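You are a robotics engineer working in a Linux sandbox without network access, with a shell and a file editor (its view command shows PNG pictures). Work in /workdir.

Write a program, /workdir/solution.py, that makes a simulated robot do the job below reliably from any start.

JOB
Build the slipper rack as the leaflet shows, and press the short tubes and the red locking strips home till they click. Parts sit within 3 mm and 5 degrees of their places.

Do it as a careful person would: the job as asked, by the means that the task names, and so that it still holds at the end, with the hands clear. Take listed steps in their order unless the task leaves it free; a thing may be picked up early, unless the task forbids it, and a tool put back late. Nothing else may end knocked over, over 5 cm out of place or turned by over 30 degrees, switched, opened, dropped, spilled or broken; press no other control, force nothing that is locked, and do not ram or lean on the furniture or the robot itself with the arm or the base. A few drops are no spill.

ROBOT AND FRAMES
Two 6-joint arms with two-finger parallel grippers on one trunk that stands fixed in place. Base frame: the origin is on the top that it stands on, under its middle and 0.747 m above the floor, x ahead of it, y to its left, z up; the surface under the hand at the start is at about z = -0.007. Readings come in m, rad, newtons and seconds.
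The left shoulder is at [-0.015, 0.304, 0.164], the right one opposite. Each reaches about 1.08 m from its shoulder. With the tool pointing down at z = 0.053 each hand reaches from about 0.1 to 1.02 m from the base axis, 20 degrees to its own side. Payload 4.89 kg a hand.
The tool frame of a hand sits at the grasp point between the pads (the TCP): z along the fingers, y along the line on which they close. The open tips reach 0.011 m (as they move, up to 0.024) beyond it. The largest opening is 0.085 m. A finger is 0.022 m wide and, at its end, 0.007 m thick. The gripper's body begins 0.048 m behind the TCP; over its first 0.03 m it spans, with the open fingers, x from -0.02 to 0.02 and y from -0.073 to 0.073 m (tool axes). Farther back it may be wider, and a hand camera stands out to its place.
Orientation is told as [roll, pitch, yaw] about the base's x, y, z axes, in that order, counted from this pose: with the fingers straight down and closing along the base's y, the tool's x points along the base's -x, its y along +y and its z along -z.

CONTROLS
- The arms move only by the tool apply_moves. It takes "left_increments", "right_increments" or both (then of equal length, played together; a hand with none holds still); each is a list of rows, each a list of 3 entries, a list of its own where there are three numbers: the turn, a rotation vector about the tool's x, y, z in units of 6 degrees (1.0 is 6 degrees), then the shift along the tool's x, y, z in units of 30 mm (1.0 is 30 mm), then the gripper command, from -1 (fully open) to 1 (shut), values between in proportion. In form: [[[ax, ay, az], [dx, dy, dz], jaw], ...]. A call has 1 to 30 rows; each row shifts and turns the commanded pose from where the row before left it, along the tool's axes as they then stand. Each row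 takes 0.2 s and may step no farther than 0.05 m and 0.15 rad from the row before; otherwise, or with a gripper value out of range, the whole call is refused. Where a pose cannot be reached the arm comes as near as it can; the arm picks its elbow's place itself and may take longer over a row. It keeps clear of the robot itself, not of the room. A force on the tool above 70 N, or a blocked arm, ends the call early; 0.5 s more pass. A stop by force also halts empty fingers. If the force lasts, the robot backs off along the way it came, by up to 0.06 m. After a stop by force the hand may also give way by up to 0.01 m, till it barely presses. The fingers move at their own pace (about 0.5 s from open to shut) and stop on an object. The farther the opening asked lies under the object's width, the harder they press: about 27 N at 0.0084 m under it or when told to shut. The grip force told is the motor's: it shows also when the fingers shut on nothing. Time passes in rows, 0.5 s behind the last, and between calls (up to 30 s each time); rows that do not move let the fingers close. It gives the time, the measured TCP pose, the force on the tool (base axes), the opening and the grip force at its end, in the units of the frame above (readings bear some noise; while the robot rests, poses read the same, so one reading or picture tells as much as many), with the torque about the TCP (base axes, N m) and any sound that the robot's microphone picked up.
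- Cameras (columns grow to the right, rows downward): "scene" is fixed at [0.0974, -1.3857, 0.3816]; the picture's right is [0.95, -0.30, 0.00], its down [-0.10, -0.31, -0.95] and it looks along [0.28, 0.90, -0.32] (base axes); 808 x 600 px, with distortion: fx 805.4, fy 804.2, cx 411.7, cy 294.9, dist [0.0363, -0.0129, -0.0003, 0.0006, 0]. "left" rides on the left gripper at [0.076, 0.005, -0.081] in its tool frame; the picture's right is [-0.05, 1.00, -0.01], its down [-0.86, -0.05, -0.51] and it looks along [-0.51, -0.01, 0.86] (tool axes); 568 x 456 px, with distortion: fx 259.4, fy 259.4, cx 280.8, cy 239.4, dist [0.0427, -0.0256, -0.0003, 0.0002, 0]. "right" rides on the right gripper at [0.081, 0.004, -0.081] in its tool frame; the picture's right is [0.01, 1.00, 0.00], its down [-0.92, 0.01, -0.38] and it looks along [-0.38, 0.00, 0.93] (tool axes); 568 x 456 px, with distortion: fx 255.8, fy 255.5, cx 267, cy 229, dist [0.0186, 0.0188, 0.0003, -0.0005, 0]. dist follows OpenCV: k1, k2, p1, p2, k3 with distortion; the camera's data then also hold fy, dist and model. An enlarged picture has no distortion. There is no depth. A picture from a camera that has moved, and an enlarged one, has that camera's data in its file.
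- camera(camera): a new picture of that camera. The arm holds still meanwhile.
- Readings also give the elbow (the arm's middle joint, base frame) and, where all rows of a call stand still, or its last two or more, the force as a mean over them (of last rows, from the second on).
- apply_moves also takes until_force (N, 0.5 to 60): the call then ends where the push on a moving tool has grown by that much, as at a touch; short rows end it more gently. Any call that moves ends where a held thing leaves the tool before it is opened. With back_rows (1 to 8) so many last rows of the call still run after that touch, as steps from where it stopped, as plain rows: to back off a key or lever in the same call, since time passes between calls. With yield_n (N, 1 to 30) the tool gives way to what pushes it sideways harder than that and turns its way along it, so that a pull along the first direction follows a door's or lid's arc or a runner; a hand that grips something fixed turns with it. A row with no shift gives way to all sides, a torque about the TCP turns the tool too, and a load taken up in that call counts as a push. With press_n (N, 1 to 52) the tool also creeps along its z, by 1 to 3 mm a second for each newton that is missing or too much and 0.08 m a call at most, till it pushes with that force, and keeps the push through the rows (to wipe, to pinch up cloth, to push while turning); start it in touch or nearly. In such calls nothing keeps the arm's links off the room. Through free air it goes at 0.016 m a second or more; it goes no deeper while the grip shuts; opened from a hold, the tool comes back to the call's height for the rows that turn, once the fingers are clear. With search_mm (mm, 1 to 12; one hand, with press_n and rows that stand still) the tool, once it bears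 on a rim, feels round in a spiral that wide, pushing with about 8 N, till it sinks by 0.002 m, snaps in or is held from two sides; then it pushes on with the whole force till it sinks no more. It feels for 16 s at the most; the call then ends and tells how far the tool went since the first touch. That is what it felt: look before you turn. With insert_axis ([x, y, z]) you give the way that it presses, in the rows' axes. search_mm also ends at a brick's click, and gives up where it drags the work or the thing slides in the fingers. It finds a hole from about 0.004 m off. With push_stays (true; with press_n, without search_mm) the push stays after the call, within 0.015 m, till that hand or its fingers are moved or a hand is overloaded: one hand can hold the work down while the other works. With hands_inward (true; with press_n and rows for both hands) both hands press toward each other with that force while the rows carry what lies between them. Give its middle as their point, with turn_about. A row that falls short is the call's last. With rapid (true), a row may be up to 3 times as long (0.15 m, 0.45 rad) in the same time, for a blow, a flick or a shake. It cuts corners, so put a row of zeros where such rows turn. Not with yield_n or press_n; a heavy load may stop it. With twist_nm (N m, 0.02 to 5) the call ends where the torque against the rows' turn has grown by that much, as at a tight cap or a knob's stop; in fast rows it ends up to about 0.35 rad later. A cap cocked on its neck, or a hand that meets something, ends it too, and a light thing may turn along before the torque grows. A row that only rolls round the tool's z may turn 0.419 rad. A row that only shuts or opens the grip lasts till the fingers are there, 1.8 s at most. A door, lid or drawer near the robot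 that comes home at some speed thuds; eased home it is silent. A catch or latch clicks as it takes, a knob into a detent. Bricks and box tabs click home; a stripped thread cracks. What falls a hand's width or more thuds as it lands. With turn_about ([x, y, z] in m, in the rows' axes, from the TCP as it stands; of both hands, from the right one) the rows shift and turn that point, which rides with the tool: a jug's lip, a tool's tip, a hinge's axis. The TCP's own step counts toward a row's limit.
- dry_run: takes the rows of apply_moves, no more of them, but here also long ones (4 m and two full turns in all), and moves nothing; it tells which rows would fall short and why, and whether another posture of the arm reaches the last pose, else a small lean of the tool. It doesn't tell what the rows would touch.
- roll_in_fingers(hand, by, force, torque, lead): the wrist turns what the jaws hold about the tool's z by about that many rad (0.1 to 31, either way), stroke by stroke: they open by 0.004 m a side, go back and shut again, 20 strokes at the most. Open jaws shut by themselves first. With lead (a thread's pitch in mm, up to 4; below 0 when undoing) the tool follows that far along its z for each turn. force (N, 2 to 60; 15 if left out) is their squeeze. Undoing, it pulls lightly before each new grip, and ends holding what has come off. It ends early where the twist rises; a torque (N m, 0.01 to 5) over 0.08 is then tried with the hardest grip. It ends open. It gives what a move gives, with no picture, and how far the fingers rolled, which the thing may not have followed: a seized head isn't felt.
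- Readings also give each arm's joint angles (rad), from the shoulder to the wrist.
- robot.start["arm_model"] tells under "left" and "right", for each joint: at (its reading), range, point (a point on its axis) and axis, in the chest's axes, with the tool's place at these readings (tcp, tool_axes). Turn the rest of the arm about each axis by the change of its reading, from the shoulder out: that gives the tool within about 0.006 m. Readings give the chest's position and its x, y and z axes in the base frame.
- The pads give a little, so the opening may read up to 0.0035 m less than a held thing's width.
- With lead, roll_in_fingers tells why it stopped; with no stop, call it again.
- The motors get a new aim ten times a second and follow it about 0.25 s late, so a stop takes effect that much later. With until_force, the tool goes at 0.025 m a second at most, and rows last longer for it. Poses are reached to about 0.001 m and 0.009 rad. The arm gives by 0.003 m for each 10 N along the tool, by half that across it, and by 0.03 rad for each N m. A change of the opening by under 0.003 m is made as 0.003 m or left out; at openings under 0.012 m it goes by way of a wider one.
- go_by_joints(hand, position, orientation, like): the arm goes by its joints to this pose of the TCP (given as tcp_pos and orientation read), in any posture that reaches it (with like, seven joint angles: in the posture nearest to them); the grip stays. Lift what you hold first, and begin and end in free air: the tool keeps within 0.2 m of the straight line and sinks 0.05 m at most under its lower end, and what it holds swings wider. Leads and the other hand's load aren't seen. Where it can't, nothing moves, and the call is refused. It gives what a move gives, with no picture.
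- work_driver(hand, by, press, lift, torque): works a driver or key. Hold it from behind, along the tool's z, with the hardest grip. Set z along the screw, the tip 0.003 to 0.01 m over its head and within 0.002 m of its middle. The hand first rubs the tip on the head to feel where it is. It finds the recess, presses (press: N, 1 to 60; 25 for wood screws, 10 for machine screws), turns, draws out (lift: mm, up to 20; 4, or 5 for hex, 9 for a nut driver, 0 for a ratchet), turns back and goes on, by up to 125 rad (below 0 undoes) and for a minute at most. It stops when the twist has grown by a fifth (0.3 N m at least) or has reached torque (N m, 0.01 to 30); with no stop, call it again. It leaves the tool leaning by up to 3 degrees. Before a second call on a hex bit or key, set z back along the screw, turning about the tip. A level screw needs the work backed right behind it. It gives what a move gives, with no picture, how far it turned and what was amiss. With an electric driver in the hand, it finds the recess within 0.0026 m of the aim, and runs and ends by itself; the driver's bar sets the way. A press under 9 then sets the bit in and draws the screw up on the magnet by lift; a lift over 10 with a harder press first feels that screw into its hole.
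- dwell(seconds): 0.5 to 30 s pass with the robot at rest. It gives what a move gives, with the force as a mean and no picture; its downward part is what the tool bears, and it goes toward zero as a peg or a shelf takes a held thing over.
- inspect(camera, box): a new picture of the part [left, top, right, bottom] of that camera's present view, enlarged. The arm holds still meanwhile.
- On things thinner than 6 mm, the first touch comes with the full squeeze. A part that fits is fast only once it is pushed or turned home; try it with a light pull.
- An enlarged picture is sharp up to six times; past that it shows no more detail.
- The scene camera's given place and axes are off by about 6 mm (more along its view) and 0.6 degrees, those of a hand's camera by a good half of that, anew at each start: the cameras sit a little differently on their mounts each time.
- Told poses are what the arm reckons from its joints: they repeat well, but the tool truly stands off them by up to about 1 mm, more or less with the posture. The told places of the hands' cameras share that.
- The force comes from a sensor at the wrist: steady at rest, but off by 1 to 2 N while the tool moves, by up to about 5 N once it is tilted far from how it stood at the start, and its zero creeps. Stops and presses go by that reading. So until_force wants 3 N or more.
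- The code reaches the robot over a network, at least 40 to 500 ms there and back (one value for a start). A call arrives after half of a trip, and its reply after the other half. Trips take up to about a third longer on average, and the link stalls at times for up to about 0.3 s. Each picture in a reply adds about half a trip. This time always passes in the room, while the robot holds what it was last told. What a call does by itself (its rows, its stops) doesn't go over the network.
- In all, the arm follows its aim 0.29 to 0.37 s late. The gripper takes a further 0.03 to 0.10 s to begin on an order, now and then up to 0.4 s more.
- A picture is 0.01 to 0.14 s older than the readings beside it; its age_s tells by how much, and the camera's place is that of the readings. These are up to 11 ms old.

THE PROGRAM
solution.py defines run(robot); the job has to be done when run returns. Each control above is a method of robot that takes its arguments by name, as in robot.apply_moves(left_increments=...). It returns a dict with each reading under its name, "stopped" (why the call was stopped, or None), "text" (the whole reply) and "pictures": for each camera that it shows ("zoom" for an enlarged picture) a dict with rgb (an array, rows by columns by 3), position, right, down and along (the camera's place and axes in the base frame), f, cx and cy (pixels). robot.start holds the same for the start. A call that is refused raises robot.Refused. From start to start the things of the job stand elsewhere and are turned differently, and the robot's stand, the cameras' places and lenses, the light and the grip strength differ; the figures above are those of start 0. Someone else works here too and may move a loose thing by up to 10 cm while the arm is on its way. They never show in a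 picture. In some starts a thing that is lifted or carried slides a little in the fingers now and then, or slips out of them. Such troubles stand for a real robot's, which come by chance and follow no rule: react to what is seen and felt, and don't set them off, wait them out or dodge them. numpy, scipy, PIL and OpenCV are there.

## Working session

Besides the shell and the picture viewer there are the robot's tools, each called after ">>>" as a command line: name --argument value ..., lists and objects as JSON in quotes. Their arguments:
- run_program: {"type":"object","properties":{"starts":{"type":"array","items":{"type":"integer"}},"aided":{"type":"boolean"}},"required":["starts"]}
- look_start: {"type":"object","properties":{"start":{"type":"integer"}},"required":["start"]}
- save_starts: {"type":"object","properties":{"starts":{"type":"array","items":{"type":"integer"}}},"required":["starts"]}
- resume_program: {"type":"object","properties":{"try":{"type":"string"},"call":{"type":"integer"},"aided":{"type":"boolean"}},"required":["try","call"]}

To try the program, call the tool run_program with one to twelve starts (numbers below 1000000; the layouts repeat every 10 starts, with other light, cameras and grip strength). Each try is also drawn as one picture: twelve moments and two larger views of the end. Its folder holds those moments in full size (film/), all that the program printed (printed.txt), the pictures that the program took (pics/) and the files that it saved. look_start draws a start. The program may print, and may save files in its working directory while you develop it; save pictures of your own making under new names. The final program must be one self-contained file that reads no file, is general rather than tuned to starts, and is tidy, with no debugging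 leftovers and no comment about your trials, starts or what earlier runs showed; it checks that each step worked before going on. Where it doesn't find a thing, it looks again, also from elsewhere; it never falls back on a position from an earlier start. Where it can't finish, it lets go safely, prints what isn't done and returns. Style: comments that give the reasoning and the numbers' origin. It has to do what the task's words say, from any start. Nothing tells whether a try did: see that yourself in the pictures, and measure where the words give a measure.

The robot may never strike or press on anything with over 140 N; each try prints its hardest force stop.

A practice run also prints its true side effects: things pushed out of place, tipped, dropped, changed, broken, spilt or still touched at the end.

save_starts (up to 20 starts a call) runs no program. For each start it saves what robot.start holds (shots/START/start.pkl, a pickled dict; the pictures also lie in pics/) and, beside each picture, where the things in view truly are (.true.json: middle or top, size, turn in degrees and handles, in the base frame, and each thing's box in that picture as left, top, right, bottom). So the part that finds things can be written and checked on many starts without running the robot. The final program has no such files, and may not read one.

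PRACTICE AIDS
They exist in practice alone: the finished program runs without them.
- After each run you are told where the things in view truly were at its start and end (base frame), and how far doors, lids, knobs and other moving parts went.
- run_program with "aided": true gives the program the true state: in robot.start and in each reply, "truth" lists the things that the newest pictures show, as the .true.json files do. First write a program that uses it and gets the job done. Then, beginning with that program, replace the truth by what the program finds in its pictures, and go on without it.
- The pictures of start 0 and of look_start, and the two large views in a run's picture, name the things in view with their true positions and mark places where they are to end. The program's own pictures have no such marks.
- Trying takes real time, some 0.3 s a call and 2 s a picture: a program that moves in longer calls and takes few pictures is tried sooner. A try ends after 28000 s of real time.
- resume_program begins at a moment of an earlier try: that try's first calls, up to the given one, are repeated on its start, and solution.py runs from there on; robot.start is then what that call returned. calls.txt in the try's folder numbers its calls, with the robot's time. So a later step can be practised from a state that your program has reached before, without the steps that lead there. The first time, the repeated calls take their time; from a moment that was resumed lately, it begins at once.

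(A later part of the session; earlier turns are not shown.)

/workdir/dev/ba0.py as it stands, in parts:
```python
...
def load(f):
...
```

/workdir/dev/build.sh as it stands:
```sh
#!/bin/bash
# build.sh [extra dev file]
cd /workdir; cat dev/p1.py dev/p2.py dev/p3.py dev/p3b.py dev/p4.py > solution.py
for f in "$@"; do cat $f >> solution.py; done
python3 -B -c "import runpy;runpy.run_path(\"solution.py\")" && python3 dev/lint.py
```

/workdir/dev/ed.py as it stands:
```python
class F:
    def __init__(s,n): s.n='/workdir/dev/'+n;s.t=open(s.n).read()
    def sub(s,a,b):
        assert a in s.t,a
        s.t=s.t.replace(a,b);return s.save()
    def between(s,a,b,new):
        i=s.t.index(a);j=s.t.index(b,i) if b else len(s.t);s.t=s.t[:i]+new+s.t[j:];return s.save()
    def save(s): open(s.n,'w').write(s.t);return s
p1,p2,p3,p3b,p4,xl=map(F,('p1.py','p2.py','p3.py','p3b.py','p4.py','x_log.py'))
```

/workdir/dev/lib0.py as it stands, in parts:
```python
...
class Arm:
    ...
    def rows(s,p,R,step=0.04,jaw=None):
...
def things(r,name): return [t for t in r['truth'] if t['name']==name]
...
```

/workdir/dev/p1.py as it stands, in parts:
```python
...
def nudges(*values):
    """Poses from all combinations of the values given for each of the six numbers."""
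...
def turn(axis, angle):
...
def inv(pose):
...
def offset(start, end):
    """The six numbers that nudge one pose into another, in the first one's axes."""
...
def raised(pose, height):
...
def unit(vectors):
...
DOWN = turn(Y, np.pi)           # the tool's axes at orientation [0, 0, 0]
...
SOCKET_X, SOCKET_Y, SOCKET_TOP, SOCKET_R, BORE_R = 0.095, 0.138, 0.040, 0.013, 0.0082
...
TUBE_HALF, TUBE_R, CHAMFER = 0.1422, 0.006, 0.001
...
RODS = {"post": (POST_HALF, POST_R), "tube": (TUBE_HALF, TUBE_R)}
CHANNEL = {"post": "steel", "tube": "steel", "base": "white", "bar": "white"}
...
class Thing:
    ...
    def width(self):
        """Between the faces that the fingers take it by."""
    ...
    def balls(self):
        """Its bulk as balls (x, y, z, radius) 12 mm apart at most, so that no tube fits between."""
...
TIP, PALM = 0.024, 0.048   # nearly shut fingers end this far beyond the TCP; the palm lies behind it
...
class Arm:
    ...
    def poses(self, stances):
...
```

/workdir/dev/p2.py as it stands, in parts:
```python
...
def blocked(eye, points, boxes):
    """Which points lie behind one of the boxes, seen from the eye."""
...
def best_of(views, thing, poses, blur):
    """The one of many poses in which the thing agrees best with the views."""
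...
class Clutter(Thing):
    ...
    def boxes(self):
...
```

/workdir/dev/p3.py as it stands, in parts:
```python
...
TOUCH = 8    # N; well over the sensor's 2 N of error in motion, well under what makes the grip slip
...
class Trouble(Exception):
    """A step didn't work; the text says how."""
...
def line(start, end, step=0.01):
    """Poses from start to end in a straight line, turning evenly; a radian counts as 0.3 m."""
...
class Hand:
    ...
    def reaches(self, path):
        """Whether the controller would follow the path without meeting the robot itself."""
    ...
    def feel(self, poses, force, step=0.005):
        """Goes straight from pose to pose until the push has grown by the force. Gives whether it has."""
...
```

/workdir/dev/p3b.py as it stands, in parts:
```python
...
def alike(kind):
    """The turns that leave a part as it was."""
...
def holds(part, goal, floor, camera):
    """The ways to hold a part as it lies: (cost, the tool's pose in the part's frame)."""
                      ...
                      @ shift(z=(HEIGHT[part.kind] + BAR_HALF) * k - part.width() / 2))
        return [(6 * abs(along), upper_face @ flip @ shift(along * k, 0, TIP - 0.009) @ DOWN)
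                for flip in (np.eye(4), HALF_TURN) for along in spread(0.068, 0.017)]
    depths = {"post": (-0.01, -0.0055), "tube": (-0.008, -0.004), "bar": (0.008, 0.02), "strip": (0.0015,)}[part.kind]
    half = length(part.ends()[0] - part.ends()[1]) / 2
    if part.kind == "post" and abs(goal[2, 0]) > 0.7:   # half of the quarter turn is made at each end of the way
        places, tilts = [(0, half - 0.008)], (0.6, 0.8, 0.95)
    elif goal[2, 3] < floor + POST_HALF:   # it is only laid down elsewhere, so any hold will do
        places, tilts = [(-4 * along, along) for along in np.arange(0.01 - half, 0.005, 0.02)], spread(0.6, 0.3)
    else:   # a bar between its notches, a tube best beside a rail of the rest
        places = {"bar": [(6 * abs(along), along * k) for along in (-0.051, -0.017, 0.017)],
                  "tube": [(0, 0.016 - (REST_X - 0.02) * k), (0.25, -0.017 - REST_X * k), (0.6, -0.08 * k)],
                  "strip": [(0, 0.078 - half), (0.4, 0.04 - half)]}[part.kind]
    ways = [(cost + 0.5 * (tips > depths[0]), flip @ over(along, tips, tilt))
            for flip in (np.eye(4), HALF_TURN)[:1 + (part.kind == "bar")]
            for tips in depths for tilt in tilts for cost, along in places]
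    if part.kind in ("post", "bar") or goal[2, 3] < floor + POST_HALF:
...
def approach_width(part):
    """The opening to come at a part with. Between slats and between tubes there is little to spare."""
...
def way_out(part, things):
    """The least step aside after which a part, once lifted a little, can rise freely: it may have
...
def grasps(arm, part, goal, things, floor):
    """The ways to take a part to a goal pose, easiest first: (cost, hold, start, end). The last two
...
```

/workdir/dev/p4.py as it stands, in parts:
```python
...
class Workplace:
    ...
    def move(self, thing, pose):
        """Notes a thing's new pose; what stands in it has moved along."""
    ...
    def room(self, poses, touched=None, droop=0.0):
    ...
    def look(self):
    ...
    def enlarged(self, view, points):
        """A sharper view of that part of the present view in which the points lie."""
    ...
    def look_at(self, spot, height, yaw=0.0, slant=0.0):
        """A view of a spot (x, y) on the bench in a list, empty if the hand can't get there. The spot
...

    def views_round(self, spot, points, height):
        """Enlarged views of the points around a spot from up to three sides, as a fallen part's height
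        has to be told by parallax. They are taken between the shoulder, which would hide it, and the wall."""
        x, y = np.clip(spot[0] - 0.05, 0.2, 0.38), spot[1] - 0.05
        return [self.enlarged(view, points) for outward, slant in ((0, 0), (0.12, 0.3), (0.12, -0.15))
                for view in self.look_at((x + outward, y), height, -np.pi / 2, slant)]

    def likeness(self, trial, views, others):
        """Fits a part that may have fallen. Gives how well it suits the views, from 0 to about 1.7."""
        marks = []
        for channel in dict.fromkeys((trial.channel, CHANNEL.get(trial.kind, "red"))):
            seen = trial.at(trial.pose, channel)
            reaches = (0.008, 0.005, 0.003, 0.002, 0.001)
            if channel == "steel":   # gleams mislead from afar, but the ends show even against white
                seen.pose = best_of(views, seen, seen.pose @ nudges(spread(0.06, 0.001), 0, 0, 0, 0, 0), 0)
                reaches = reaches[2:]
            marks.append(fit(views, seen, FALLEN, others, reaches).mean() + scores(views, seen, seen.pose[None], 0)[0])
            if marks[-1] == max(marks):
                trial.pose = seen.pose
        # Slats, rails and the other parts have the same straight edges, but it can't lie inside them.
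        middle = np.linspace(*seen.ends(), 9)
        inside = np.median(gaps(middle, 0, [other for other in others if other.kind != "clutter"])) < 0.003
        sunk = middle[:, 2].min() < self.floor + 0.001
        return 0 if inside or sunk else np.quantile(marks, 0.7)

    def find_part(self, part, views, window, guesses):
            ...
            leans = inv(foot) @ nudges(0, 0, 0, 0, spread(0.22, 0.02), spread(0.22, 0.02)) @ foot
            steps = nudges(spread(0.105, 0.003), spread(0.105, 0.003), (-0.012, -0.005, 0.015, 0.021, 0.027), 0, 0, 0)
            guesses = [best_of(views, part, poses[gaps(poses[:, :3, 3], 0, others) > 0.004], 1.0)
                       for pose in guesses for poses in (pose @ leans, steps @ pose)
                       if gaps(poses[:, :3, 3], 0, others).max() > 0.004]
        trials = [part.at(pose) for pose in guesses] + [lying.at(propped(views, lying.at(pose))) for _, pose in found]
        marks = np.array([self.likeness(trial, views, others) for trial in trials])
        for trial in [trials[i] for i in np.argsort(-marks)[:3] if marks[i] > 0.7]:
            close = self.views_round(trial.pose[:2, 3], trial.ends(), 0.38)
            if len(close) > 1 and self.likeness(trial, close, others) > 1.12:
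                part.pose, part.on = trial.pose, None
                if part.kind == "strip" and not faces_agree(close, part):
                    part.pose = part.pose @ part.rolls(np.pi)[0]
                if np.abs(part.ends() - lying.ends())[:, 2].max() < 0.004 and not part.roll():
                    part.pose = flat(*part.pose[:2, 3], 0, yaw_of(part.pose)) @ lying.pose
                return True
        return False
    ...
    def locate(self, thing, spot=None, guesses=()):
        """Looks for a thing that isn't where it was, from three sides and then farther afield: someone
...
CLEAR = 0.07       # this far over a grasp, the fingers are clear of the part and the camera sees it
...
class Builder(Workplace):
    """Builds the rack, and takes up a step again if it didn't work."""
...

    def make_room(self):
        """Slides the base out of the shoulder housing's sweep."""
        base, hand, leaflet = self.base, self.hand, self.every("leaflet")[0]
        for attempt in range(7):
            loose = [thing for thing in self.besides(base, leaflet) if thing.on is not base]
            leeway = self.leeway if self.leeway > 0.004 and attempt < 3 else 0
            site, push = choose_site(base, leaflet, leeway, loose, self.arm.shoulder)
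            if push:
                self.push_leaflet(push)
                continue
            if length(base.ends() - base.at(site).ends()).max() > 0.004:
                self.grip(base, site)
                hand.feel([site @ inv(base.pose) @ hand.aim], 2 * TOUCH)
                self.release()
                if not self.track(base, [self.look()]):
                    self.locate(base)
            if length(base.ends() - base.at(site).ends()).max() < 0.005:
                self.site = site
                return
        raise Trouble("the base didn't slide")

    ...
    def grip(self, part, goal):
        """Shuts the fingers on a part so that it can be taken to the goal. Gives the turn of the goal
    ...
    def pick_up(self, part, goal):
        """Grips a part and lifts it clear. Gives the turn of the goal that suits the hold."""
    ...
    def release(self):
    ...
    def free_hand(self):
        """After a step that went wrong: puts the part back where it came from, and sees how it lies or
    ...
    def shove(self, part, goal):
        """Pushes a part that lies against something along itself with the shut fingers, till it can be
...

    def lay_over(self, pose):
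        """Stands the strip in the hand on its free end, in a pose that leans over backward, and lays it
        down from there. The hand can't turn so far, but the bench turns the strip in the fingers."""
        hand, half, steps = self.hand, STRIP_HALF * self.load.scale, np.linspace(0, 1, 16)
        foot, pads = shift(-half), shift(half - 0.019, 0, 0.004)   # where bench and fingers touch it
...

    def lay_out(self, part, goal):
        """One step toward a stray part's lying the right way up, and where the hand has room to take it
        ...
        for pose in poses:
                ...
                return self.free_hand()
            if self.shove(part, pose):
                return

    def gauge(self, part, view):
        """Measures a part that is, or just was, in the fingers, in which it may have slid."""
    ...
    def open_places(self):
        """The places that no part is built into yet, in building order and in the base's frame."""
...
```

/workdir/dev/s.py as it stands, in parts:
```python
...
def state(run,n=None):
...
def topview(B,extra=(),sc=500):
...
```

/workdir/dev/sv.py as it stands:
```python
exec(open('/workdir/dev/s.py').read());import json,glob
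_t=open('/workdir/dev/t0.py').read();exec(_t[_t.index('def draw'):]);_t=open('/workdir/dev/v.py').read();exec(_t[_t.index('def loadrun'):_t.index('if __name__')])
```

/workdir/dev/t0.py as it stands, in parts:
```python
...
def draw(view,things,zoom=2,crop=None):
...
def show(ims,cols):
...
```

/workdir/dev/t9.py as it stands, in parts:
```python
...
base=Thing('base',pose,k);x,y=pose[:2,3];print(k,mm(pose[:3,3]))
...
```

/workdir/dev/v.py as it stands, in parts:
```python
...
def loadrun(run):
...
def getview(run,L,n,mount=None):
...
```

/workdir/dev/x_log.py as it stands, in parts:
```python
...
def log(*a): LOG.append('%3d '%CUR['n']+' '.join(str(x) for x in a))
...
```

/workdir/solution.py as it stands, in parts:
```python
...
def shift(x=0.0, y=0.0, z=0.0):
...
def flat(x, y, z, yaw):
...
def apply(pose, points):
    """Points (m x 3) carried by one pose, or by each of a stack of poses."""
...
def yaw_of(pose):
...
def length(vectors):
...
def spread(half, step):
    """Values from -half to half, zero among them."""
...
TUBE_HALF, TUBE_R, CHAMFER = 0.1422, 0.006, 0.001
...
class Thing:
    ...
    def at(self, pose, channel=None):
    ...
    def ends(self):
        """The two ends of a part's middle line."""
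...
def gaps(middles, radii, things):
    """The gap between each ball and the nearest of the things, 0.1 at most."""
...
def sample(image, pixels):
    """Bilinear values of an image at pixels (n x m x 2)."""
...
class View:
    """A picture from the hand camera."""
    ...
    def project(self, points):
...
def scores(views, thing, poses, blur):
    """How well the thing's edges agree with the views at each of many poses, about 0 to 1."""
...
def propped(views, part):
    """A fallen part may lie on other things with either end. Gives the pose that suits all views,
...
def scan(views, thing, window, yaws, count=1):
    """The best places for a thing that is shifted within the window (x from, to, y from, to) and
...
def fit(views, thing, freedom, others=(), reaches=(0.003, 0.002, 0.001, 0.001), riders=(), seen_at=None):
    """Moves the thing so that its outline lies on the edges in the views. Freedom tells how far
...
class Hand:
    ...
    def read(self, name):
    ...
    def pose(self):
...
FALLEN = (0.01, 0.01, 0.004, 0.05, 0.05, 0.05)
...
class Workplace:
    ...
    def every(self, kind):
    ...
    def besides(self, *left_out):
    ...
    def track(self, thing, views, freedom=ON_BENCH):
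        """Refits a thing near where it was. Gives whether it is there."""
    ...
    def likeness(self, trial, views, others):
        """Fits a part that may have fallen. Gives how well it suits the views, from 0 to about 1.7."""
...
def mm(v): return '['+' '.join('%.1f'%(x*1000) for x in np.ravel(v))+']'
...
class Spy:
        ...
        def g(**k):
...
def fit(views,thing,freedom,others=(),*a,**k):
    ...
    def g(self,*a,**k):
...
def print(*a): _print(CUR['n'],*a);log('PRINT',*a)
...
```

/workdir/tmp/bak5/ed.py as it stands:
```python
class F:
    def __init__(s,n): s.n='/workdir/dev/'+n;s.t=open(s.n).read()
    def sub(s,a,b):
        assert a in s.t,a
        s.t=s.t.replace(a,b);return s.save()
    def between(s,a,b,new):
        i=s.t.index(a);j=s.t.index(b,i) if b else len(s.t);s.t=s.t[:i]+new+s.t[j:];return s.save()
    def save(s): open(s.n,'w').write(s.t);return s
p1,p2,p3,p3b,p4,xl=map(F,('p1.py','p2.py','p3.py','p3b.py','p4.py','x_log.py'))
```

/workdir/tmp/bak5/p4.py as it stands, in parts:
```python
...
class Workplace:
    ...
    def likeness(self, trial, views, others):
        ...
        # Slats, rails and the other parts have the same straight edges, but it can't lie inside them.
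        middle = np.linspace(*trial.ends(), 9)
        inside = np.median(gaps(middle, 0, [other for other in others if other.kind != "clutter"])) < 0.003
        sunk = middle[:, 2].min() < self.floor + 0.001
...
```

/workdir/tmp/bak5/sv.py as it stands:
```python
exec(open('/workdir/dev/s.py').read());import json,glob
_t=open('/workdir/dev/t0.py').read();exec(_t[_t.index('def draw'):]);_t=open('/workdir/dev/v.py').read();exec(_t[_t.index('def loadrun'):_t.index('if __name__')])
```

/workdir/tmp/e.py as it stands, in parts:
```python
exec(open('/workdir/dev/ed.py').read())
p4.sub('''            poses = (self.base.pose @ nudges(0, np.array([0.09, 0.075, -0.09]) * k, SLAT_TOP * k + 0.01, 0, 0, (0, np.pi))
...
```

```bash
cd /workdir; sed -n '/def loadrun/,/if __name__/p' dev/v.py; sed -n '/def draw/,$p' dev/t0.py; python3 dev/lg.py 050_start134 150 185 | cut -c1-160 | head -40; cat runs/049_start134/pics/208_zoom.json | cut -c1-600; ls runs/049_start134/pics | grep 208
```

```text
def loadrun(run):
    return pickle.load(open(f'/workdir/runs/{run}/log.pkl','rb'))
def getview(run,L,n,mount=None):
    F=sorted(glob.glob(f'/workdir/runs/{run}/pics/*.png'),key=lambda g:int(g.split('/')[-1].split('_')[0]));f=F[len(F)-len(L['pics'])+list(L['pics']).index(n)]
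    p=json.load(open(f[:-4]+'.json'));p['rgb']=cv2.imread(f)[...,::-1].copy();m=Arm.__new__(Arm);q=L['fits'][-1];m.camera=inv(L['pics'][n][0])@camera_pose(p);m.zeros=q.get('zeros',np.zeros(4));m.shoulder=q.get('shoulder',np.array([.06,-.42,.164]));m.cast=(list(L['state'].values())+[{}])[0].get('cast',.035)
    m.mount=q['mount'] if mount is None else mount
    if 'zoom' in f:
        w=getview(run,L,list(L['pics'])[list(L['pics']).index(n)-1]);z=View(p,L['pics'][n][1],m);g=np.dstack(np.meshgrid(np.arange(0,568,4),np.arange(0,456,4)))
        q=w.project(apply(z.pose,np.dstack([(g-z.centre)/z.focal,g[...,0]*0+1])));p['rgb']=np.clip(p['rgb']*(sample(w.rgb,q).mean((0,1))/p['rgb'].mean((0,1))),0,255).round().astype(np.uint8)
    m.cast=(list(L['state'].values())+[{}])[0].get('cast',.035)
    v=View(p,L['pics'][n][1],m);v.raw=p['rgb'];v.n=n;return v
if __name__=='__main__':
def draw(view,things,zoom=2,crop=None):
    im=cv2.resize(np.ascontiguousarray(view.raw[...,::-1]),None,fx=zoom,fy=zoom,interpolation=cv2.INTER_CUBIC);allp=[]
    for th in things:
        p,d,u=outline(th,apply(inv(th.pose),view.eye[None]));px=view.project(apply(th.pose,p[u]));allp.append(px)
        for q in px: cv2.circle(im,tuple(int(v) for v in ((q+0.5)*zoom-0.5)*16),14,(255,0,255),-1,cv2.LINE_AA,4)
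    if crop:
        a=np.vstack(allp);c=(a.min(0)+a.max(0))/2*zoom;im=cv2.getRectSubPix(im,(crop,crop),tuple(map(float,c)))
    return im
def show(ims,cols):
    h=max(i.shape[0] for i in ims);w=max(i.shape[1] for i in ims)
    ims=[np.pad(i,((0,h-i.shape[0]),(0,w-i.shape[1]),(0,0))) for i in ims]
    while len(ims)%cols: ims.append(ims[0]*0)
    cv2.imwrite('/workdir/tmp/a.png',np.vstack([np.hstack(ims[k:k+cols]) for k in range(0,len(ims),cols)]))
150 fit track bar [1.] [0.1 0.1 0.0 -0.0 -0.0 -0.5] E [1.3 -0.2 -0.8] 
151 mv [229.0 -705.4 22.5] F [0.1 -0.5 0.7] w [35.2] 
153 > set_in [0.0 133.4 131.5]
157 gauge bar True [0.9] [0.2 -0.5 0.3 0.2 0.1 -1.3] E [0.5 0.1 -0.3]
157 fit track base [0.98] [0.6 0.4 0.8 1.6 -0.5 0.7] E [1.4 0.6 1.0] 
158 mv [357.4 -281.2 154.0] F [-0.5 -0.4 0.5] w [25.2] row 15 : F by as muc
158 over bar [-0.7]
161 fit track base [0.96] [-0.2 0.1 0.5 1.1 -0.7 -0.3] E [1.2 0.7 0.7] 
161 fit track bar [0.96] [0.2 0.0 -0.2 2.3 -2.7 3.9] E [0.6 -0.4 0.1] 
161 > build_in tube [65.7 0.0 157.6]
163 hold [-104.0 0.0 16.0] stance [[0.31, 0.49, 0.09, -0.1, 1.85, -2.79], [-0.64, 0.35, 0.24, -0.0, 1.57, -2.15]]
167 fit track rest [1.] [-0.6 -0.8 0.0 0.0 -0.0 0.5] E [-0.7 -0.2 -0.4] 
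168 mv [484.6 -212.0 23.3] F [-0.5 0.1 -0.5] w [18.7] 
170 > set_in [65.7 0.0 157.6]
175 gauge tube True [1.] [0.3 -0.3 0.0 -0.0 0.1 1.3] E [0.7 0.3 -0.2] dz 16
175 fit track base [0.96] [-0.4 -0.4 0.2 -0.0 0.1 1.4] E [0.8 0.3 0.4] 
176 mv [424.6 -523.0 164.8] F [-0.3 -0.4 0.9] w [11.2] row 19 : F by as muc
176 over tube [0.4]
176 over tube [0.4]
179 fit track base [0.96] [0.0 -0.5 0.1 -1.8 1.1 -0.6] E [0.8 -0.1 0.3] 
180 seat tube True [1.] [-0.2 0.0 0.0 0.0 0.0 0.3] E [0.5 -0.1 -0.5] dz 16
180 > build_in tube [32.9 0.0 157.6]
182 hold [-51.7 0.0 16.0] stance [[0.37, 0.34, 0.1, -0.0, 1.57, 0.39], [-0.24, 0.32, 0.24, -0.0, 1.57, 1.39]]
185 fit track rest [1.] [1.1 -0.0 -0.0 0.0 0.0 1.3] E [0.4 -0.2 -0.4] 
{"position": [0.3799, -0.2617, 0.43], "right": [0.9988, -0.0459, 0.0209], "down": [-0.0488, -0.984, 0.1714], "along": [0.0127, -0.1721, -0.985], "f": 294.2, "cx": 250.2, "cy": 264.0, "age_s": 0.045}
208_zoom.json
208_zoom.png
```

```bash
cd /workdir; cp tmp/solution_049.py solution.py; cat > tmp/r134.py <<'E'
exec(open('/workdir/dev/sv.py').read())
B=state('050_start134',161)
def pic(n,zoom=True):
    d='/workdir/runs/049_start134/pics/'
    def rd(f):
        p=json.load(open(d+f+'.json'));p['rgb']=cv2.imread(d+f+'.png')[...,::-1].copy();return p
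    w=View(rd(f'{n-1}_right'),0.,B.arm);p=rd(f'{n}_zoom');z=View(p,0.,B.arm);g=np.dstack(np.meshgrid(np.arange(0,568,4),np.arange(0,456,4)))
    q=w.project(apply(z.pose,np.dstack([(g-z.centre)/z.focal,g[...,0]*0+1])));p['rgb']=np.clip(p['rgb']*(sample(w.rgb,q).mean((0,1))/p['rgb'].mean((0,1))),0,255).round().astype(np.uint8)
    v=View(p,0.,B.arm);v.raw=p['rgb'];return v
part=min(B.every('tube'),key=lambda t:t.pose[1,3]);part.on=None
views=[pic(n) for n in (208,212,216)]
B.track(B.base,views);others=B.besides(part)
lying=part.at(shift(z=B.floor+TUBE_R*part.scale),'grey')
true=flat(.43,-.27,0,np.radians(-1))@lying.pose
E
cat > tmp/a.py <<'E'
exec(open('/workdir/tmp/r134.py').read())
print([mm(v.eye) for v in views],mm(B.base.pose[:3,3]))
x,y=.48,-.21;window=(x-.18,x+.18,y-.18,y+.18)
found=scan(views[:1],lying,window,spread(1.6,.02),24)
for s,p in found:
    t=lying.at(propped(views,lying.at(p)));q=t.pose;m=B.likeness(t,views,others)
    if m>.5 or length((p-true)[:2,3])<.04: print('%.2f'%s,mm(p[:3,3]),'%.2f'%yaw_of(p),mm(q[:3,3]),'->',mm(t.pose[:3,3]),'%.2f'%m)
t=lying.at(true);print('true',B.likeness(t,views,others),mm(t.pose[:3,3]),mm(gaps(np.linspace(*t.ends(),9),0,others)))
for ch in('grey','steel'):
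    t=lying.at(true,ch);print(ch,fit(views,t,FALLEN,others,(.003,.002,.001)),[scores([v],t,t.pose[None],0) for v in views],mm(t.pose[:3,3]))
show([draw(v,[t],2) for v in views],3)
E
python3 tmp/a.py
```

```text
['[378.8 -254.6 434.1]', '[498.7 -118.1 432.4]', '[498.8 -321.8 435.6]'] [366.3 -417.1 -8.8]
0.45 [432.0 -270.0 -3.3] 0.00 [431.3 -269.9 -1.8] -> [429.9 -270.8 -3.0] 0.00
0.20 [300.0 -364.0 -3.3] 1.52 [308.2 -351.8 41.7] -> [302.3 -404.3 34.3] 0.88
0.19 [446.0 -366.0 -3.3] 1.54 [438.4 -352.0 46.2] -> [436.2 -406.9 35.9] 0.80
0.14 [414.0 -300.0 -3.3] 1.36 [412.7 -301.8 5.7] -> [412.6 -303.9 3.6] 0.00
0.14 [432.0 -300.0 -3.3] -1.44 [432.0 -300.0 -3.3] -> [435.3 -366.2 -6.5] 0.00
true 1.2539522701697878 [430.0 -270.8 -3.1] [-1.2 3.4 5.0 6.7 8.3 5.1 23.0 35.7 35.8]
grey [0.934 0.955 1.   ] [array([0.459]), array([0.566]), array([0.209])] [430.0 -270.8 -3.1]
steel [0.468 0.676 0.679] [array([0.438]), array([0.598]), array([0.186])] [431.0 -270.8 -9.7]
```

```bash
cd /workdir; head -c 1800 dev/t9.py; echo ....; head -c 600 dev/t10.py; echo ....; head -c 600 dev/t11.py; echo ....; head -c 300 dev/t8.py; cat > tmp/a.py <<'E'
exec(open('/workdir/tmp/r134.py').read())
part.pose=flat(.43,-.2708,0,np.radians(-1))@lying.pose
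goal=B.base.pose@B.open_places()[0].pose
print('out',mm(way_out(part,others)[:3,3]))
g=grasps(B.arm,part,goal,others,B.floor);print(len(g),[('%.2f'%x[0],mm(x[1][:3,3]),mm((x[2]@x[1])[:3,3])) for x in g[:3]])
for th in B.every('tube'):
    pose=th.home;laid=part.at(pose)
    if gaps(np.linspace(*laid.ends(),9),0,others).min()<-.001: continue
    g=grasps(B.arm,part,pose,others,B.floor);print(len(g),[('%.2f'%x[0],mm(x[1][:3,3]),mm((x[2]@x[1])[:3,3])) for x in g[:3]])
E
python3 tmp/a.py
```

```text
exec(open('/workdir/dev/sv.py').read())
from scipy.optimize import least_squares
run=sys.argv[1]
L=loadrun(run);L['fits']=[dict(mount=np.eye(4))];V=[getview(run,L,n) for n in list(L['pics'])[:9]]
M=Mount()
for v in V: v.mount=M
V=V[2:]
(_, pose), k = max(((scan(V[1:2], Thing("base", shift(z=-.007), k), (0.15, 0.55, -0.6, -0.15),spread(0.8, 0.03))[0], k) for k in np.arange(0.88, 1.13, 0.03)),key=lambda o:o[0][0])
base=Thing('base',pose,k);x,y=pose[:2,3];print(k,mm(pose[:3,3]))
C=[]
for v in V:
    b=base.at(scan([v],base,(x-.05,x+.05,y-.05,y+.05),spread(.08,.02))[0][1])
    s=fit([v],b,(.02,.02,.02,.05,.05,.1),(),(.008,.005,.003,.002,.001,.001))
    w,p,n,pl=find_edges(v,b,[],.001);ok=(pl>.5)&(np.abs(((v.project(w)-p)*n).sum(1))<1)
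    C.append((apply(inv(b.pose),w)[ok]/k,p[ok],n[ok]))

A=Arm.__new__(Arm);A.shoulder=list(loadrun('019_start34')['state'].values())[0]['shoulder']
def twists(tool):
    st=A.stances([tool]);heading, reach, height, slope, bend, roll = st.T
    out, up = reach - WRIST_LINK * np.cos(slope), height - WRIST_LINK * np.sin(slope);span=np.hypot(out,up)
    lean = np.arctan2(out, up) - np.arccos((UPPER_ARM ** 2 + span ** 2 - FOREARM ** 2) / (2 * UPPER_ARM * span))
    ahead, aside = A._axes(heading);wrist, link = A._wrist(st)
    upper = UPPER_ARM * (np.sin(lean)[:, None] * ahead + np.cos(lean)[:, None] * Z);knee = wrist - WRIST_LINK * link
    return np.array([np.r_[np.cross(p,a),a] for p,a in ((A.shoulder,aside[0]),(A.shoulder+upper[0],aside[0]),(knee[0],aside[0]),(wrist[0],link[0]))])
T0=[v.told for v in V];J=[twists(v.tool) for v in V]
def res(u):
    M.error=nudge(u[5:11]);P=pose@nudge([*u[:3],0,0,u[3]])
    for v,t,j in zip(V,T0,J): v.told=nudge(u[11:]@j)@t
    return [((v.project(apply(P,c[0]*k*(1+u[4])))-c[1])*c[2]).sum(1) for v,c in zip(V,C)]....
exec(open('/workdir/dev/sv.py').read())
from scipy.optimize import least_squares
L0=loadrun('019_start34');S=list(L0['state'].values())[0]
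TH=[Thing(t['kind'],t['pose'],t['scale']) for t in S['things'] if t['kind'] in('base','bar','strip','holder','rest','leaflet')]
run=sys.argv[1];dz=float(sys.argv[2])-S['d']['floor']
for t in TH: t.pose=raised(t.pose,dz)
L=loadrun(run);L['fits']=[dict(mount=np.eye(4))]
for n in list(L['pics'])[1:int(sys.argv[3])]:
    v=getview(run,L,n);u=np.zeros(6)
    for reach in (.008,.008,.006,.004,.003,.002,.002):
        w,p,nn,pl=map(np.concatenate,zip(*[find_edges(....
exec(open('/workdir/dev/sv.py').read())
TN={'tube':'long tube','post':'short tube'}
_c=channel_of;FORCE=[None]
def channel_of(t): return FORCE[0] or _c(t)
def one(run):
    L=loadrun(run);wide={f['n'][0] for f in L['finds']};R=[]
    for q in L['fits']:
        if q['who']!='likeness' or q['n'][0] in wide or q['kind'] not in TN: continue
        f=[f for f in L['finds'] if f['n'][0]<q['n'][0]][-1];B=state(run,f['state']);part=B.things[f['part']]
        FORCE[0]=None;t=part.at(q['before'])
        if _c(t)!='grey': continue
        V=[getview(run,L,n) for n in q['n']];g=B.likeness(t,V,B.beside....
# t8.py runs.. : survey offline, compared with the truth printed in the run's first state
exec(open('/workdir/dev/sv.py').read())
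def one(run):
    L=loadrun(run);L['fits']=[dict(mount=np.eye(4))];V=[getview(run,L,n) for n in list(L['pics'])[:9]];t0=time.time()
    B=Builder.__new__(Builder);B.arm=Vout [10.8 10.4 0.0]
0 []
0 []
```

```bash
cd /workdir; python3 - <<'E'
exec(open('dev/ed.py').read())
p3b.sub("[(-4 * along, along) for along in np.arange(0.01 - half, 0.005, 0.02)], spread(0.6, 0.3)",
 "[(4 * abs(along), along) for along in (half - 0.01) * spread(1, 0.2)], spread(0.6, 0.3)")
E
time python3 tmp/a.py
```

```text
out [10.8 10.4 0.0]
0 []
0 []
real	0m8.405s
user	0m8.539s
sys	0m0.072s
```

```bash
cd /workdir; cat > tmp/b.py <<'E'
exec(open('/workdir/tmp/r134.py').read())
part.pose=flat(.43,-.2708,0,np.radians(-1))@lying.pose
half=TUBE_HALF*part.scale;out=way_out(part,others)
print([ (t.kind,mm(t.pose[:3,3])) for t in B.things if t.kind in('leaflet','rest')], B.every('leaflet')[0].boxes()[1][0][0,3]-2)
best=[]
for c,hold in holds(part,part.home,B.floor,B.arm.camera):
  for same in alike('tube'):
    tool=part.pose@same@hold
    col=[raised(tool,h) for h in (0,.02,.045,.07,.1,.13,.16,.2,.25)]
    r=B.arm.room(col,approach_width(part),others,B.floor)
    best.append((r,tool,col,hold))
best.sort(key=lambda b:-b[0])
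for r,tool,col,hold in best[:10]:
    load=part.at(inv(hold)).balls()
    print(mm(r),mm(tool[:3,3]),tool[:3,2].round(2),tool[:3,0].round(2),sorted([(round(B.arm.room(col,approach_width(part),[o],B.floor),4),o.kind) for o in others])[:2],'load',sorted([(round(B.arm.room(out@col[2:],approach_width(part),[o],B.floor,load),4),o.kind) for o in others])[:2])
cv2.imwrite('tmp/a.png',topview(B,[part],700))
E
python3 tmp/b.py | sed 's/np.float64//g'
```

```text
[('rest', '[383.9 -132.3 -9.1]'), ('leaflet', '[466.0 -516.4 -9.1]')] 0.6578968411938169
[-6.4] [506.6 -266.2 15.8] [-0.01 -0.3  -0.96] [ 1.   -0.02 -0.  ] [((-0.0064), 'leaflet'), ((0.0035), 'bar')] load [((0.0081), 'leaflet'), ((0.0164), 'bar')]
[-6.4] [506.6 -266.2 15.8] [-0.01 -0.3  -0.96] [-1.    0.02 -0.  ] [((-0.0064), 'leaflet'), ((0.0035), 'bar')] load [((0.0081), 'leaflet'), ((0.0164), 'bar')]
[-6.5] [506.6 -266.3 15.5] [-0.01 -0.3  -0.96] [ 1.   -0.02 -0.  ] [((-0.0065), 'leaflet'), ((0.0023), 'bar')] load [((0.0079), 'leaflet'), ((0.0164), 'bar')]
[-6.5] [506.6 -266.3 15.5] [-0.01 -0.3  -0.96] [-1.    0.02 -0.  ] [((-0.0065), 'leaflet'), ((0.0023), 'bar')] load [((0.0079), 'leaflet'), ((0.0164), 'bar')]
[-7.4] [532.1 -266.0 17.9] [ 0.29 -0.29 -0.91] [-0.96 -0.07 -0.28] [((-0.0074), 'leaflet'), ((0.0013), 'bar')] load [((0.0039), 'leaflet'), ((0.0123), 'bar')]
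[-7.5] [532.1 -266.1 17.6] [ 0.29 -0.29 -0.91] [-0.96 -0.07 -0.28] [((-0.0075), 'leaflet'), ((0.0012), 'bar')] load [((0.0038), 'leaflet'), ((0.0122), 'bar')]
[-9.1] [532.0 -266.7 15.8] [-0.01 -0.3  -0.96] [ 1.   -0.02 -0.  ] [((-0.0091), 'leaflet'), ((0.0035), 'bar')] load [((0.0021), 'leaflet'), ((0.0164), 'bar')]
[-9.1] [532.0 -266.7 15.8] [-0.01 -0.3  -0.96] [-1.    0.02 -0.  ] [((-0.0091), 'leaflet'), ((0.0035), 'bar')] load [((0.0021), 'leaflet'), ((0.0164), 'bar')]
[-9.2] [532.0 -266.8 15.5] [-0.01 -0.3  -0.96] [ 1.   -0.02 -0.  ] [((-0.0092), 'leaflet'), ((0.0023), 'bar')] load [((0.0019), 'leaflet'), ((0.0164), 'bar')]
[-9.2] [532.0 -266.8 15.5] [-0.01 -0.3  -0.96] [-1.    0.02 -0.  ] [((-0.0092), 'leaflet'), ((0.0023), 'bar')] load [((0.0019), 'leaflet'), ((0.0164), 'bar')]
```

```bash
cd /workdir; cat > tmp/b.py <<'E'
exec(open('/workdir/tmp/r134.py').read())
part.pose=flat(.43,-.2708,0,np.radians(-1))@lying.pose
goal=part.home;B.hand.opening=.001
for distance, (back, front) in itertools.product(np.arange(0.03, 0.2, 0.03), (part.ends(), part.ends()[::-1])):
    way = unit(front - back)
    shoved = part.at(shift(*distance * way) @ part.pose)
    g=gaps(np.linspace(front, front + distance * way, 20), part.width() / 2, others).min();n=len(grasps(B.arm, shoved, goal, others, B.floor))
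    starts = [flat(*back - 0.02 * way + aside * np.cross(Z, way), yaw_of(part.pose) + yaw) @ DOWN
                      @ shift(z=0.002 - TIP) for aside in (0, 0.007, -0.007) for yaw in np.arange(4) * np.pi / 2]
    r = max(B.room(p+line(*p[-2:]),part) for p in (line(raised(start, CLEAR), start) + [shift(*(distance + 0.02) * way) @ start] for start in starts))
    print(distance.round(2),way.round(1),mm(g),n,mm(r))
E
python3 tmp/b.py | sed 's/np.float64//g'
```

```text
0.03 [ 1. -0.  0.] [28.2] 0 [-1000.0]
0.03 [-1.  0.  0.] [-7.8] 0 [-4.1]
0.06 [ 1. -0.  0.] [24.7] 0 [-1000.0]
0.06 [-1.  0.  0.] [-7.7] 0 [-8.6]
0.09 [ 1. -0.  0.] [-5.3] 0 [-1000.0]
0.09 [-1.  0.  0.] [-7.6] 12 [-29.4]
0.12 [ 1. -0.  0.] [-35.3] 0 [-1000.0]
0.12 [-1.  0.  0.] [-7.6] 24 [-30.9]
0.15 [ 1. -0.  0.] [-65.3] 0 [-1000.0]
0.15 [-1.  0.  0.] [-7.7] 22 [-32.0]
0.18 [ 1. -0.  0.] [-95.3] 0 [-1000.0]
0.18 [-1.  0.  0.] [-7.5] 54 [-33.1]
```

```bash
cd /workdir; nproc; cat > dev/solv.py <<'E'
exec(open('/workdir/dev/s.py').read())
class Done(Exception): pass
def solvable(B,part,goal):
    others=B.besides(part)
    if grasps(B.arm,part,goal,others,B.floor): return 'D'
    def stop(c):
        def f(*a,**k): raise Done(c)
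        return f
    B.pick_up=stop('L');B.travel=stop('S');B.grip=stop('B')
    def ot(o): B.hand.opening=o or .001
    B.hand.open_to=ot
    try: B.lay_out(part,goal)
    except Done as d: return str(d)
    return '.'
def before(run,kind,skip=0):
    L=pickle.load(open(f'/workdir/runs/{run}/log.pkl','rb'));want={'post':0,'bar':4,'tube':6,'strip':11}[kind]+skip
    for n,S in L['state'].items():
        if sum(t['on']==0 for t in S['things'])==want and S['d']['site'] is not None: return state(run,n)
E
cat > tmp/b.py <<'E'
exec(open('/workdir/dev/solv.py').read())
def one(a):
    run,skip=a;B=before(run,'tube',skip);k=B.base.scale
    part=min([t for t in B.every('tube') if t.on is not B.base],key=lambda t:t.pose[1,3]);part.on=None;goal=B.base.pose@B.open_places()[0].pose;rows=[]
    for dy in (0.001,0.012,0.025):
        s=''
        for dx in (-.09,-.06,-.03,0,.03,.06,.09):
            p=B.base.pose@shift(dx,(SOCKET_Y+SOCKET_R+TUBE_R)*k+dy);part.pose=flat(*p[:2,3],B.floor+TUBE_R*k,yaw_of(p))
            s+='x' if gaps(np.linspace(*part.ends(),30),TUBE_R*k,B.besides(part)).min()<-.001 else solvable(B,part,goal)
        rows.append(s)
    return run,skip,rows,'rest dx',mm(offset(B.base.pose,B.every('rest')[0].pose)[:2])
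from multiprocessing import Pool
with Pool(4) as p:
    for r in p.imap(one,[(f'040_start{i}',s) for i in range(110,120) for s in (0,3)]): print(*r,flush=True)
E
time OMP_NUM_THREADS=1 timeout 550 python3 tmp/b.py
```

```text
2
040_start110 0 ['DDLLLxx', 'DDDLLxx', 'xxxxxxx'] rest dx [6.7 302.1]
040_start110 3 ['DDLLLxx', 'xxxxxxx', 'xxxxxxx'] rest dx [8.6 300.0]
040_start111 0 ['DDLxxxx', 'xxxxxxx', 'xxxxxxx'] rest dx [-73.4 282.0]
040_start111 3 ['DDLxxxx', 'xxxxxxx', 'xxxxxxx'] rest dx [-73.3 281.4]
040_start112 0 ['Dxxxxxx', 'xxxxxxx', 'xxxxxxx'] rest dx [30.8 279.7]
040_start112 3 ['Dxxxxxx', 'xxxxxxx', 'xxxxxxx'] rest dx [30.1 277.7]
040_start113 0 ['DDDLDDD', 'xxxxxxx', 'xxxxxxx'] rest dx [-41.8 276.1]
040_start113 3 ['DDDLDDD', 'xxxxxxx', 'xxxxxxx'] rest dx [-42.1 275.9]
040_start114 0 ['DDLLDDD', 'DDDLDDD', 'DDDLDDD'] rest dx [13.1 292.3]
040_start114 3 ['DDLLDDD', 'DDDLDDD', 'DDDLDDD'] rest dx [14.1 290.7]
040_start115 0 ['DDDLDDD', 'DDDLDDD', 'xxxxxxx'] rest dx [60.7 278.7]
040_start115 3 ['DDDLDDD', 'DDDLDDD', 'xxxxxxx'] rest dx [60.4 278.3]
040_start116 0 ['DDDLDDD', 'DDDLDDD', 'xxxxxxx'] rest dx [-2.8 285.4]
040_start116 3 ['DDDLDDD', 'DDDLDDD', 'xxxxxxx'] rest dx [-3.7 285.3]
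040_start117 0 ['DDLLDxx', 'DDDLDxx', 'DDDDDDD'] rest dx [-32.5 306.0]
040_start117 3 ['DDLLDxx', 'DDDLDxx', 'DDDDDDD'] rest dx [-32.4 304.3]
040_start118 0 ['DDDLDDD', 'DDDLDDD', 'xxxxxDD'] rest dx [-39.3 303.1]
040_start118 3 ['DDDLDDD', 'DDDLDDD', 'xxxxxxD'] rest dx [-37.9 301.0]
040_start119 0 ['DDDxxxx', 'DDDxxxx', 'xxxxxxx'] rest dx [-160.9 274.7]
040_start119 3 ['DDDxxxx', 'DDDxxxx', 'xxxxxxx'] rest dx [-160.5 274.2]
real	8m30.031s
user	16m47.892s
sys	0m0.124s
```

```bash
cd /workdir; python3 - <<'E'
exec(open('dev/ed.py').read())
p4.sub("        middle = np.linspace(*seen.ends(), 9)\n","        middle = np.linspace(*trial.ends(), 9)\n")
p4.between("    def views_round(","    def likeness(",'''    def views_round(self, spot, points, height, others=()):
        """Enlarged views of the points around a spot from up to three sides, as a fallen part's height
        has to be told by parallax. They are taken between the shoulder, which would hide it, and the
        wall, from the sides from which the other things hide the least."""
        x, y = np.clip(spot[0] - 0.05, 0.2, 0.38), spot[1] - 0.05
        boxes = [box for other in others for box in other.boxes()]

        def hidden_thirds(side):
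            eye = np.array([x + side[0], y + height * np.tan(side[1]), self.floor + height])
            return int(3 * blocked(eye, points, boxes).mean())

        sides = sorted(((0, 0), (0.12, 0.3), (0.12, -0.15), (0, 0.25), (0.06, 0.45), (0, -0.3)), key=hidden_thirds)
        return [self.enlarged(view, points) for outward, slant in sides[:3]
                for view in self.look_at((x + outward, y), height, -np.pi / 2, slant)]

''')
p4.sub("self.views_round(trial.pose[:2, 3], trial.ends(), 0.38)","self.views_round(trial.pose[:2, 3], np.linspace(*trial.ends(), 10), 0.38, others)")
p4.sub('''    def make_room(self):
        """Slides the base out of the shoulder housing's sweep."""
        base, hand, leaflet = self.base, self.hand, self.every("leaflet")[0]
''','''    def slide_base(self, site):
        base, hand = self.base, self.hand
        self.grip(base, site)
        hand.feel([site @ inv(base.pose) @ hand.aim], 2 * TOUCH)
        self.release()
        if not self.track(base, [self.look()]):
            self.locate(base)

    def make_room(self):
        """Slides the base out of the shoulder housing's sweep."""
        base, leaflet = self.base, self.every("leaflet")[0]
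''')
p4.sub('''                self.grip(base, site)
                hand.feel([site @ inv(base.pose) @ hand.aim], 2 * TOUCH)
                self.release()
                if not self.track(base, [self.look()]):
                    self.locate(base)
''','''                self.slide_base(site)
''')
p4.sub('''    def lay_over(self, pose):''','''    def give_way(self, part, goal):
        """Slides the base away from a part that lies against it, till that can be taken to the goal.
        Gives whether there was a way to."""
        base, was = self.base, self.base.pose
        loose = [thing for thing in self.besides(base) if thing.on is not base]
        for distance, angle in itertools.product((0.012, 0.03), np.arange(8) * np.pi / 4):
            site = was @ shift(*distance * turn(Z, angle)[:3, 0])
            self.move(base, site)   # only in thought
            rim = base.balls()
            helps = (gaps(rim[:, :3], rim[:, 3], loose).min() > 0
                     and grasps(self.arm, part, goal, self.besides(part), self.floor))
            self.move(base, was)
            if helps and grasps(self.arm, base, site, self.besides(base), self.floor):
                self.slide_base(site)
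                self.locate(part)
                return True
        return False

    def lay_over(self, pose):''')
p4.sub("            if self.shove(part, pose):\n","            if self.shove(part, pose) or self.give_way(part, pose):\n")
E
cat > tmp/b.py <<'E'
exec(open('/workdir/tmp/r134.py').read());_t=open('dev/solv.py').read();exec(_t[_t.index('class Done'):])
part.pose=flat(.43,-.2708,0,np.radians(-1))@lying.pose
B.hand.opening=.001
def sb(site): print(mm((site-B.base.pose)[:3,3]));B.move(B.base,site);raise Done('B')
B.slide_base=sb
t=time.time();print(solvable(B,part,B.base.pose@B.open_places()[0].pose),time.time()-t);print(solvable(B,part,B.base.pose@B.open_places()[0].pose),time.time()-t)
E
python3 tmp/b.py
cat > dev/t12.py <<'E'
# regression of likeness (best channel vs last channel) over logged finds of rods
exec(open('/workdir/dev/sv.py').read())
TN={'tube':'long tube','post':'short tube'}
def both(self, trial, views, others):
    marks=[];bad=[]
    for channel in dict.fromkeys((trial.channel, CHANNEL.get(trial.kind, "red"))):
        seen = trial.at(trial.pose, channel);reaches = (0.008, 0.005, 0.003, 0.002, 0.001)
        if channel == "steel":
            seen.pose = best_of(views, seen, seen.pose @ nudges(spread(0.06, 0.001), 0, 0, 0, 0, 0), 0);reaches = reaches[2:]
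        marks.append(fit(views, seen, FALLEN, others, reaches).mean() + scores(views, seen, seen.pose[None], 0)[0])
        if marks[-1] == max(marks): trial.pose = seen.pose
        middle = np.linspace(*seen.ends(), 9)
        bad.append(np.median(gaps(middle, 0, [o for o in others if o.kind != "clutter"])) < 0.003 or middle[:, 2].min() < self.floor + 0.001)
    return np.quantile(marks,.7),bad[-1],bad[int(np.argmax(marks))]
def one(run):
    R=[]
    try:
        L=loadrun(run)
        for f in L.get('finds',[]):
            B=state(run,f['state']);part=B.things[f['part']]
            if part.kind not in TN or not f['truth']: continue
            V=[getview(run,L,n) for n in f['n']];lying=part.at(shift(z=B.floor+RODS[part.kind][1]*part.scale),'grey');R.append(None)
            for _,p in scan(V[:1],lying,f['window'],spread(1.6,.02),24):
                t=lying.at(propped(V,lying.at(p)));m,old,new=both(B,t,V,B.besides(part))
                e=min([length(t.pose[:3,3]-c['centre']) for c in f['truth'] if c['name']==TN[part.kind]]+[9])
                if old!=new and m>.7: R.append((run,f['n'][0],part.kind,'%.2f'%m,'now rejected' if new else 'now allowed','err',mm(e)))
    except Exception as e: R.append((run,repr(e)[:80]))
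    return R
from multiprocessing import Pool
runs=[r.split('/')[-2] for r in sorted(glob.glob('/workdir/runs/0[34]*/log.pkl'))];n=0
with Pool(2) as p:
    for R in p.imap(one,runs):
        for r in R:
            if r: print(*r,flush=True)
            else: n+=1
print(n,'finds')
E
time OMP_NUM_THREADS=1 timeout 500 python3 dev/t12.py
```

```text
[-22.3 -20.1 0.0]
B 31.16966700553894
D 34.261883020401
032_start60 362 post 0.74 now allowed err [199.0]
032_start66 63 post 0.72 now allowed err [62.6]
032_start66 165 post 0.78 now rejected err [129.0]
038_start63 740 tube 0.89 now rejected err [127.9]
040_start119 228 tube 0.72 now allowed err [142.6]
38 finds
real	1m9.283s
user	2m14.362s
sys	0m0.618s
```

```bash
cd /workdir; python3 - <<'E'
exec(open('dev/ed.py').read())
p4.between("        for pose in poses:\n            laid, pose","    def gauge(",'''        poses = [laid.pose @ slant for laid in map(part.at, poses)
                 if gaps(np.linspace(*laid.ends(), 9), 0, others).min() > -0.001
                 and grasps(self.arm, laid, goal, others, self.floor)]
        for pose in poses:
            if grasps(self.arm, part, pose, others, self.floor):
                self.picked_from = pose @ self.pick_up(part, pose)
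                if part.kind == "strip" and roll == 2:
                    self.lay_over(pose)
                return self.free_hand()
        if not any(self.shove(part, pose) or self.give_way(part, pose) for pose in poses[:2]):
            raise Trouble(f"a {part.kind} lies where the hand has no room")

''')
E
cat > tmp/x_134.py <<'E'

_i1=Builder.__init__
def _i2(self,robot):
    _i1(self,robot);h=self.hand;h.reply=robot.start;h.aim=h.pose;h.opening=0;h.holds=False
    part=min(self.every('tube'),key=lambda t:t.pose[1,3]);part.on=None;self.load=part;self.picked_from=part.pose;self.hold=shift(-.104,0,.016)@DOWN
    self.move(self.base,flat(.3663,-.4171,self.base.pose[2,3],np.radians(-3.2)))
Builder.__init__=_i2
E
python3 dev/resume.py 050_start134 161 tmp/x_134.py
```

```text
NO ATTR {'TOP', 'append', 'CELL'}
lines 1752 long []
```

>>> resume_program --try "049_start134" --call 172 --aided true

```text
start 134: the program ran to its end; ended at 1743 s after 754 calls; force stops 0; side effects: none; picture: runs/051_start134/film.png
truly, at the start (base frame, m): slipper rack base middle [0.293, -0.43, 0.01], turned -85.0 degrees; side bar middle [0.244, -0.705, 0.011], turned -88.0 degrees; side bar middle [0.247, -0.75, 0.011], turned -90.0 degrees; long tube middle [0.386, -0.051, 0.008], turned 178.0 degrees; long tube middle [0.385, -0.092, 0.008], turned 178.0 degrees; long tube middle [0.384, -0.134, 0.008], turned 178.0 degrees; long tube middle [0.383, -0.173, 0.008], turned 178.0 degrees; long tube middle [0.382, -0.213, 0.008], turned 178.0 degrees; short tube middle [0.219, -0.649, 0.064], turned 130.0 degrees; short tube middle [0.264, -0.646, 0.064], turned 6.0 degrees; short tube middle [0.308, -0.644, 0.064], turned -36.0 degrees; short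 tube middle [0.352, -0.642, 0.064], turned -161.0 degrees; locking strip middle [0.287, -0.812, -0.003], turned -92.0 degrees; locking strip middle [0.285, -0.946, -0.003], turned -114.0 degrees; kitchen roll middle [0.565, 0.12, 0.106], turned 177.0 degrees; shine brush middle [0.33, 0.039, 0.014], turned 21.0 degrees
truly, at the end (base frame, m): slipper rack base middle [0.344, -0.424, 0.01], turned -93.0 degrees; side bar middle [0.352, -0.291, 0.142], turned -93.0 degrees; side bar middle [0.337, -0.557, 0.142], turned 87.0 degrees; long tube middle [0.312, -0.422, 0.149], turned 87.0 degrees; long tube middle [0.344, -0.424, 0.149], turned -93.0 degrees; long tube middle [0.377, -0.426, 0.149], turned -93.0 degrees; long tube middle [0.41, -0.427, 0.149], turned -93.0 degrees; long tube middle [0.43, -0.27, -0.003], turned 179.0 degrees; short tube middle [0.443, -0.296, 0.073], turned -33.0 degrees; short tube middle [0.429, -0.563, 0.073], turned -112.0 degrees; short tube middle [0.26, -0.286, 0.073], turned 161.0 degrees; short tube middle [0.245, -0.552, 0.073], turned 35.0 degrees; locking strip middle [0.287, -0.812, -0.003], turned -92.0 degrees; locking strip middle [0.285, -0.946, -0.003], turned -114.0 degrees; tube rest middle [0.384, -0.135, 0.0], turned -91.0 degrees; kitchen roll middle [0.565, 0.12, 0.106], turned 177.0 degrees
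256 Trying again: a tube was not where it had been.
290 Trying again: a tube was not where it had been.
362 Trying again: a tube was not where it had been.
386 Trying again: no grasp of a base is within reach.
386 Trying again: no grasp of a base is within reach.
386 Trying again: no grasp of a base is within reach.
420 Trying again: a tube was not where it had been.
454 Trying again: a tube was not where it had been.
488 Trying again: a tube was not where it had been.
506 Trying again: no grasp of a base is within reach.
506 Trying again: no grasp of a base is within reach.
506 Trying again: no grasp of a base is within reach.
539 Trying again: a tube was not where it had been.
573 Trying again: a tube was not where it had been.
607 Trying again: a tube was not where it had been.
625 Trying again: no grasp of a base is within reach.
625 Trying again: no grasp of a base is within reach.
625 Trying again: no grasp of a base is within reach.
658 Trying again: a tube was not where it had been.
692 Trying again: a tube was not where it had been.
726 Trying again: a tube was not where it had been.
744 Trying again: no grasp of a base is within reach.
744 Trying again: no grasp of a base is within reach.
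744 Trying again: no grasp of a base is within reach.
778 Trying again: a tube was not where it had been.
812 Trying again: a tube was not where it had been.
846 Trying again: a tube was not where it had been.
880 Trying again: a tube was not where it had been.
914 Giving up: a tube was not where it had been.
915 Not built in: tube, strip, strip.
915 calls 915 real 1572s
```

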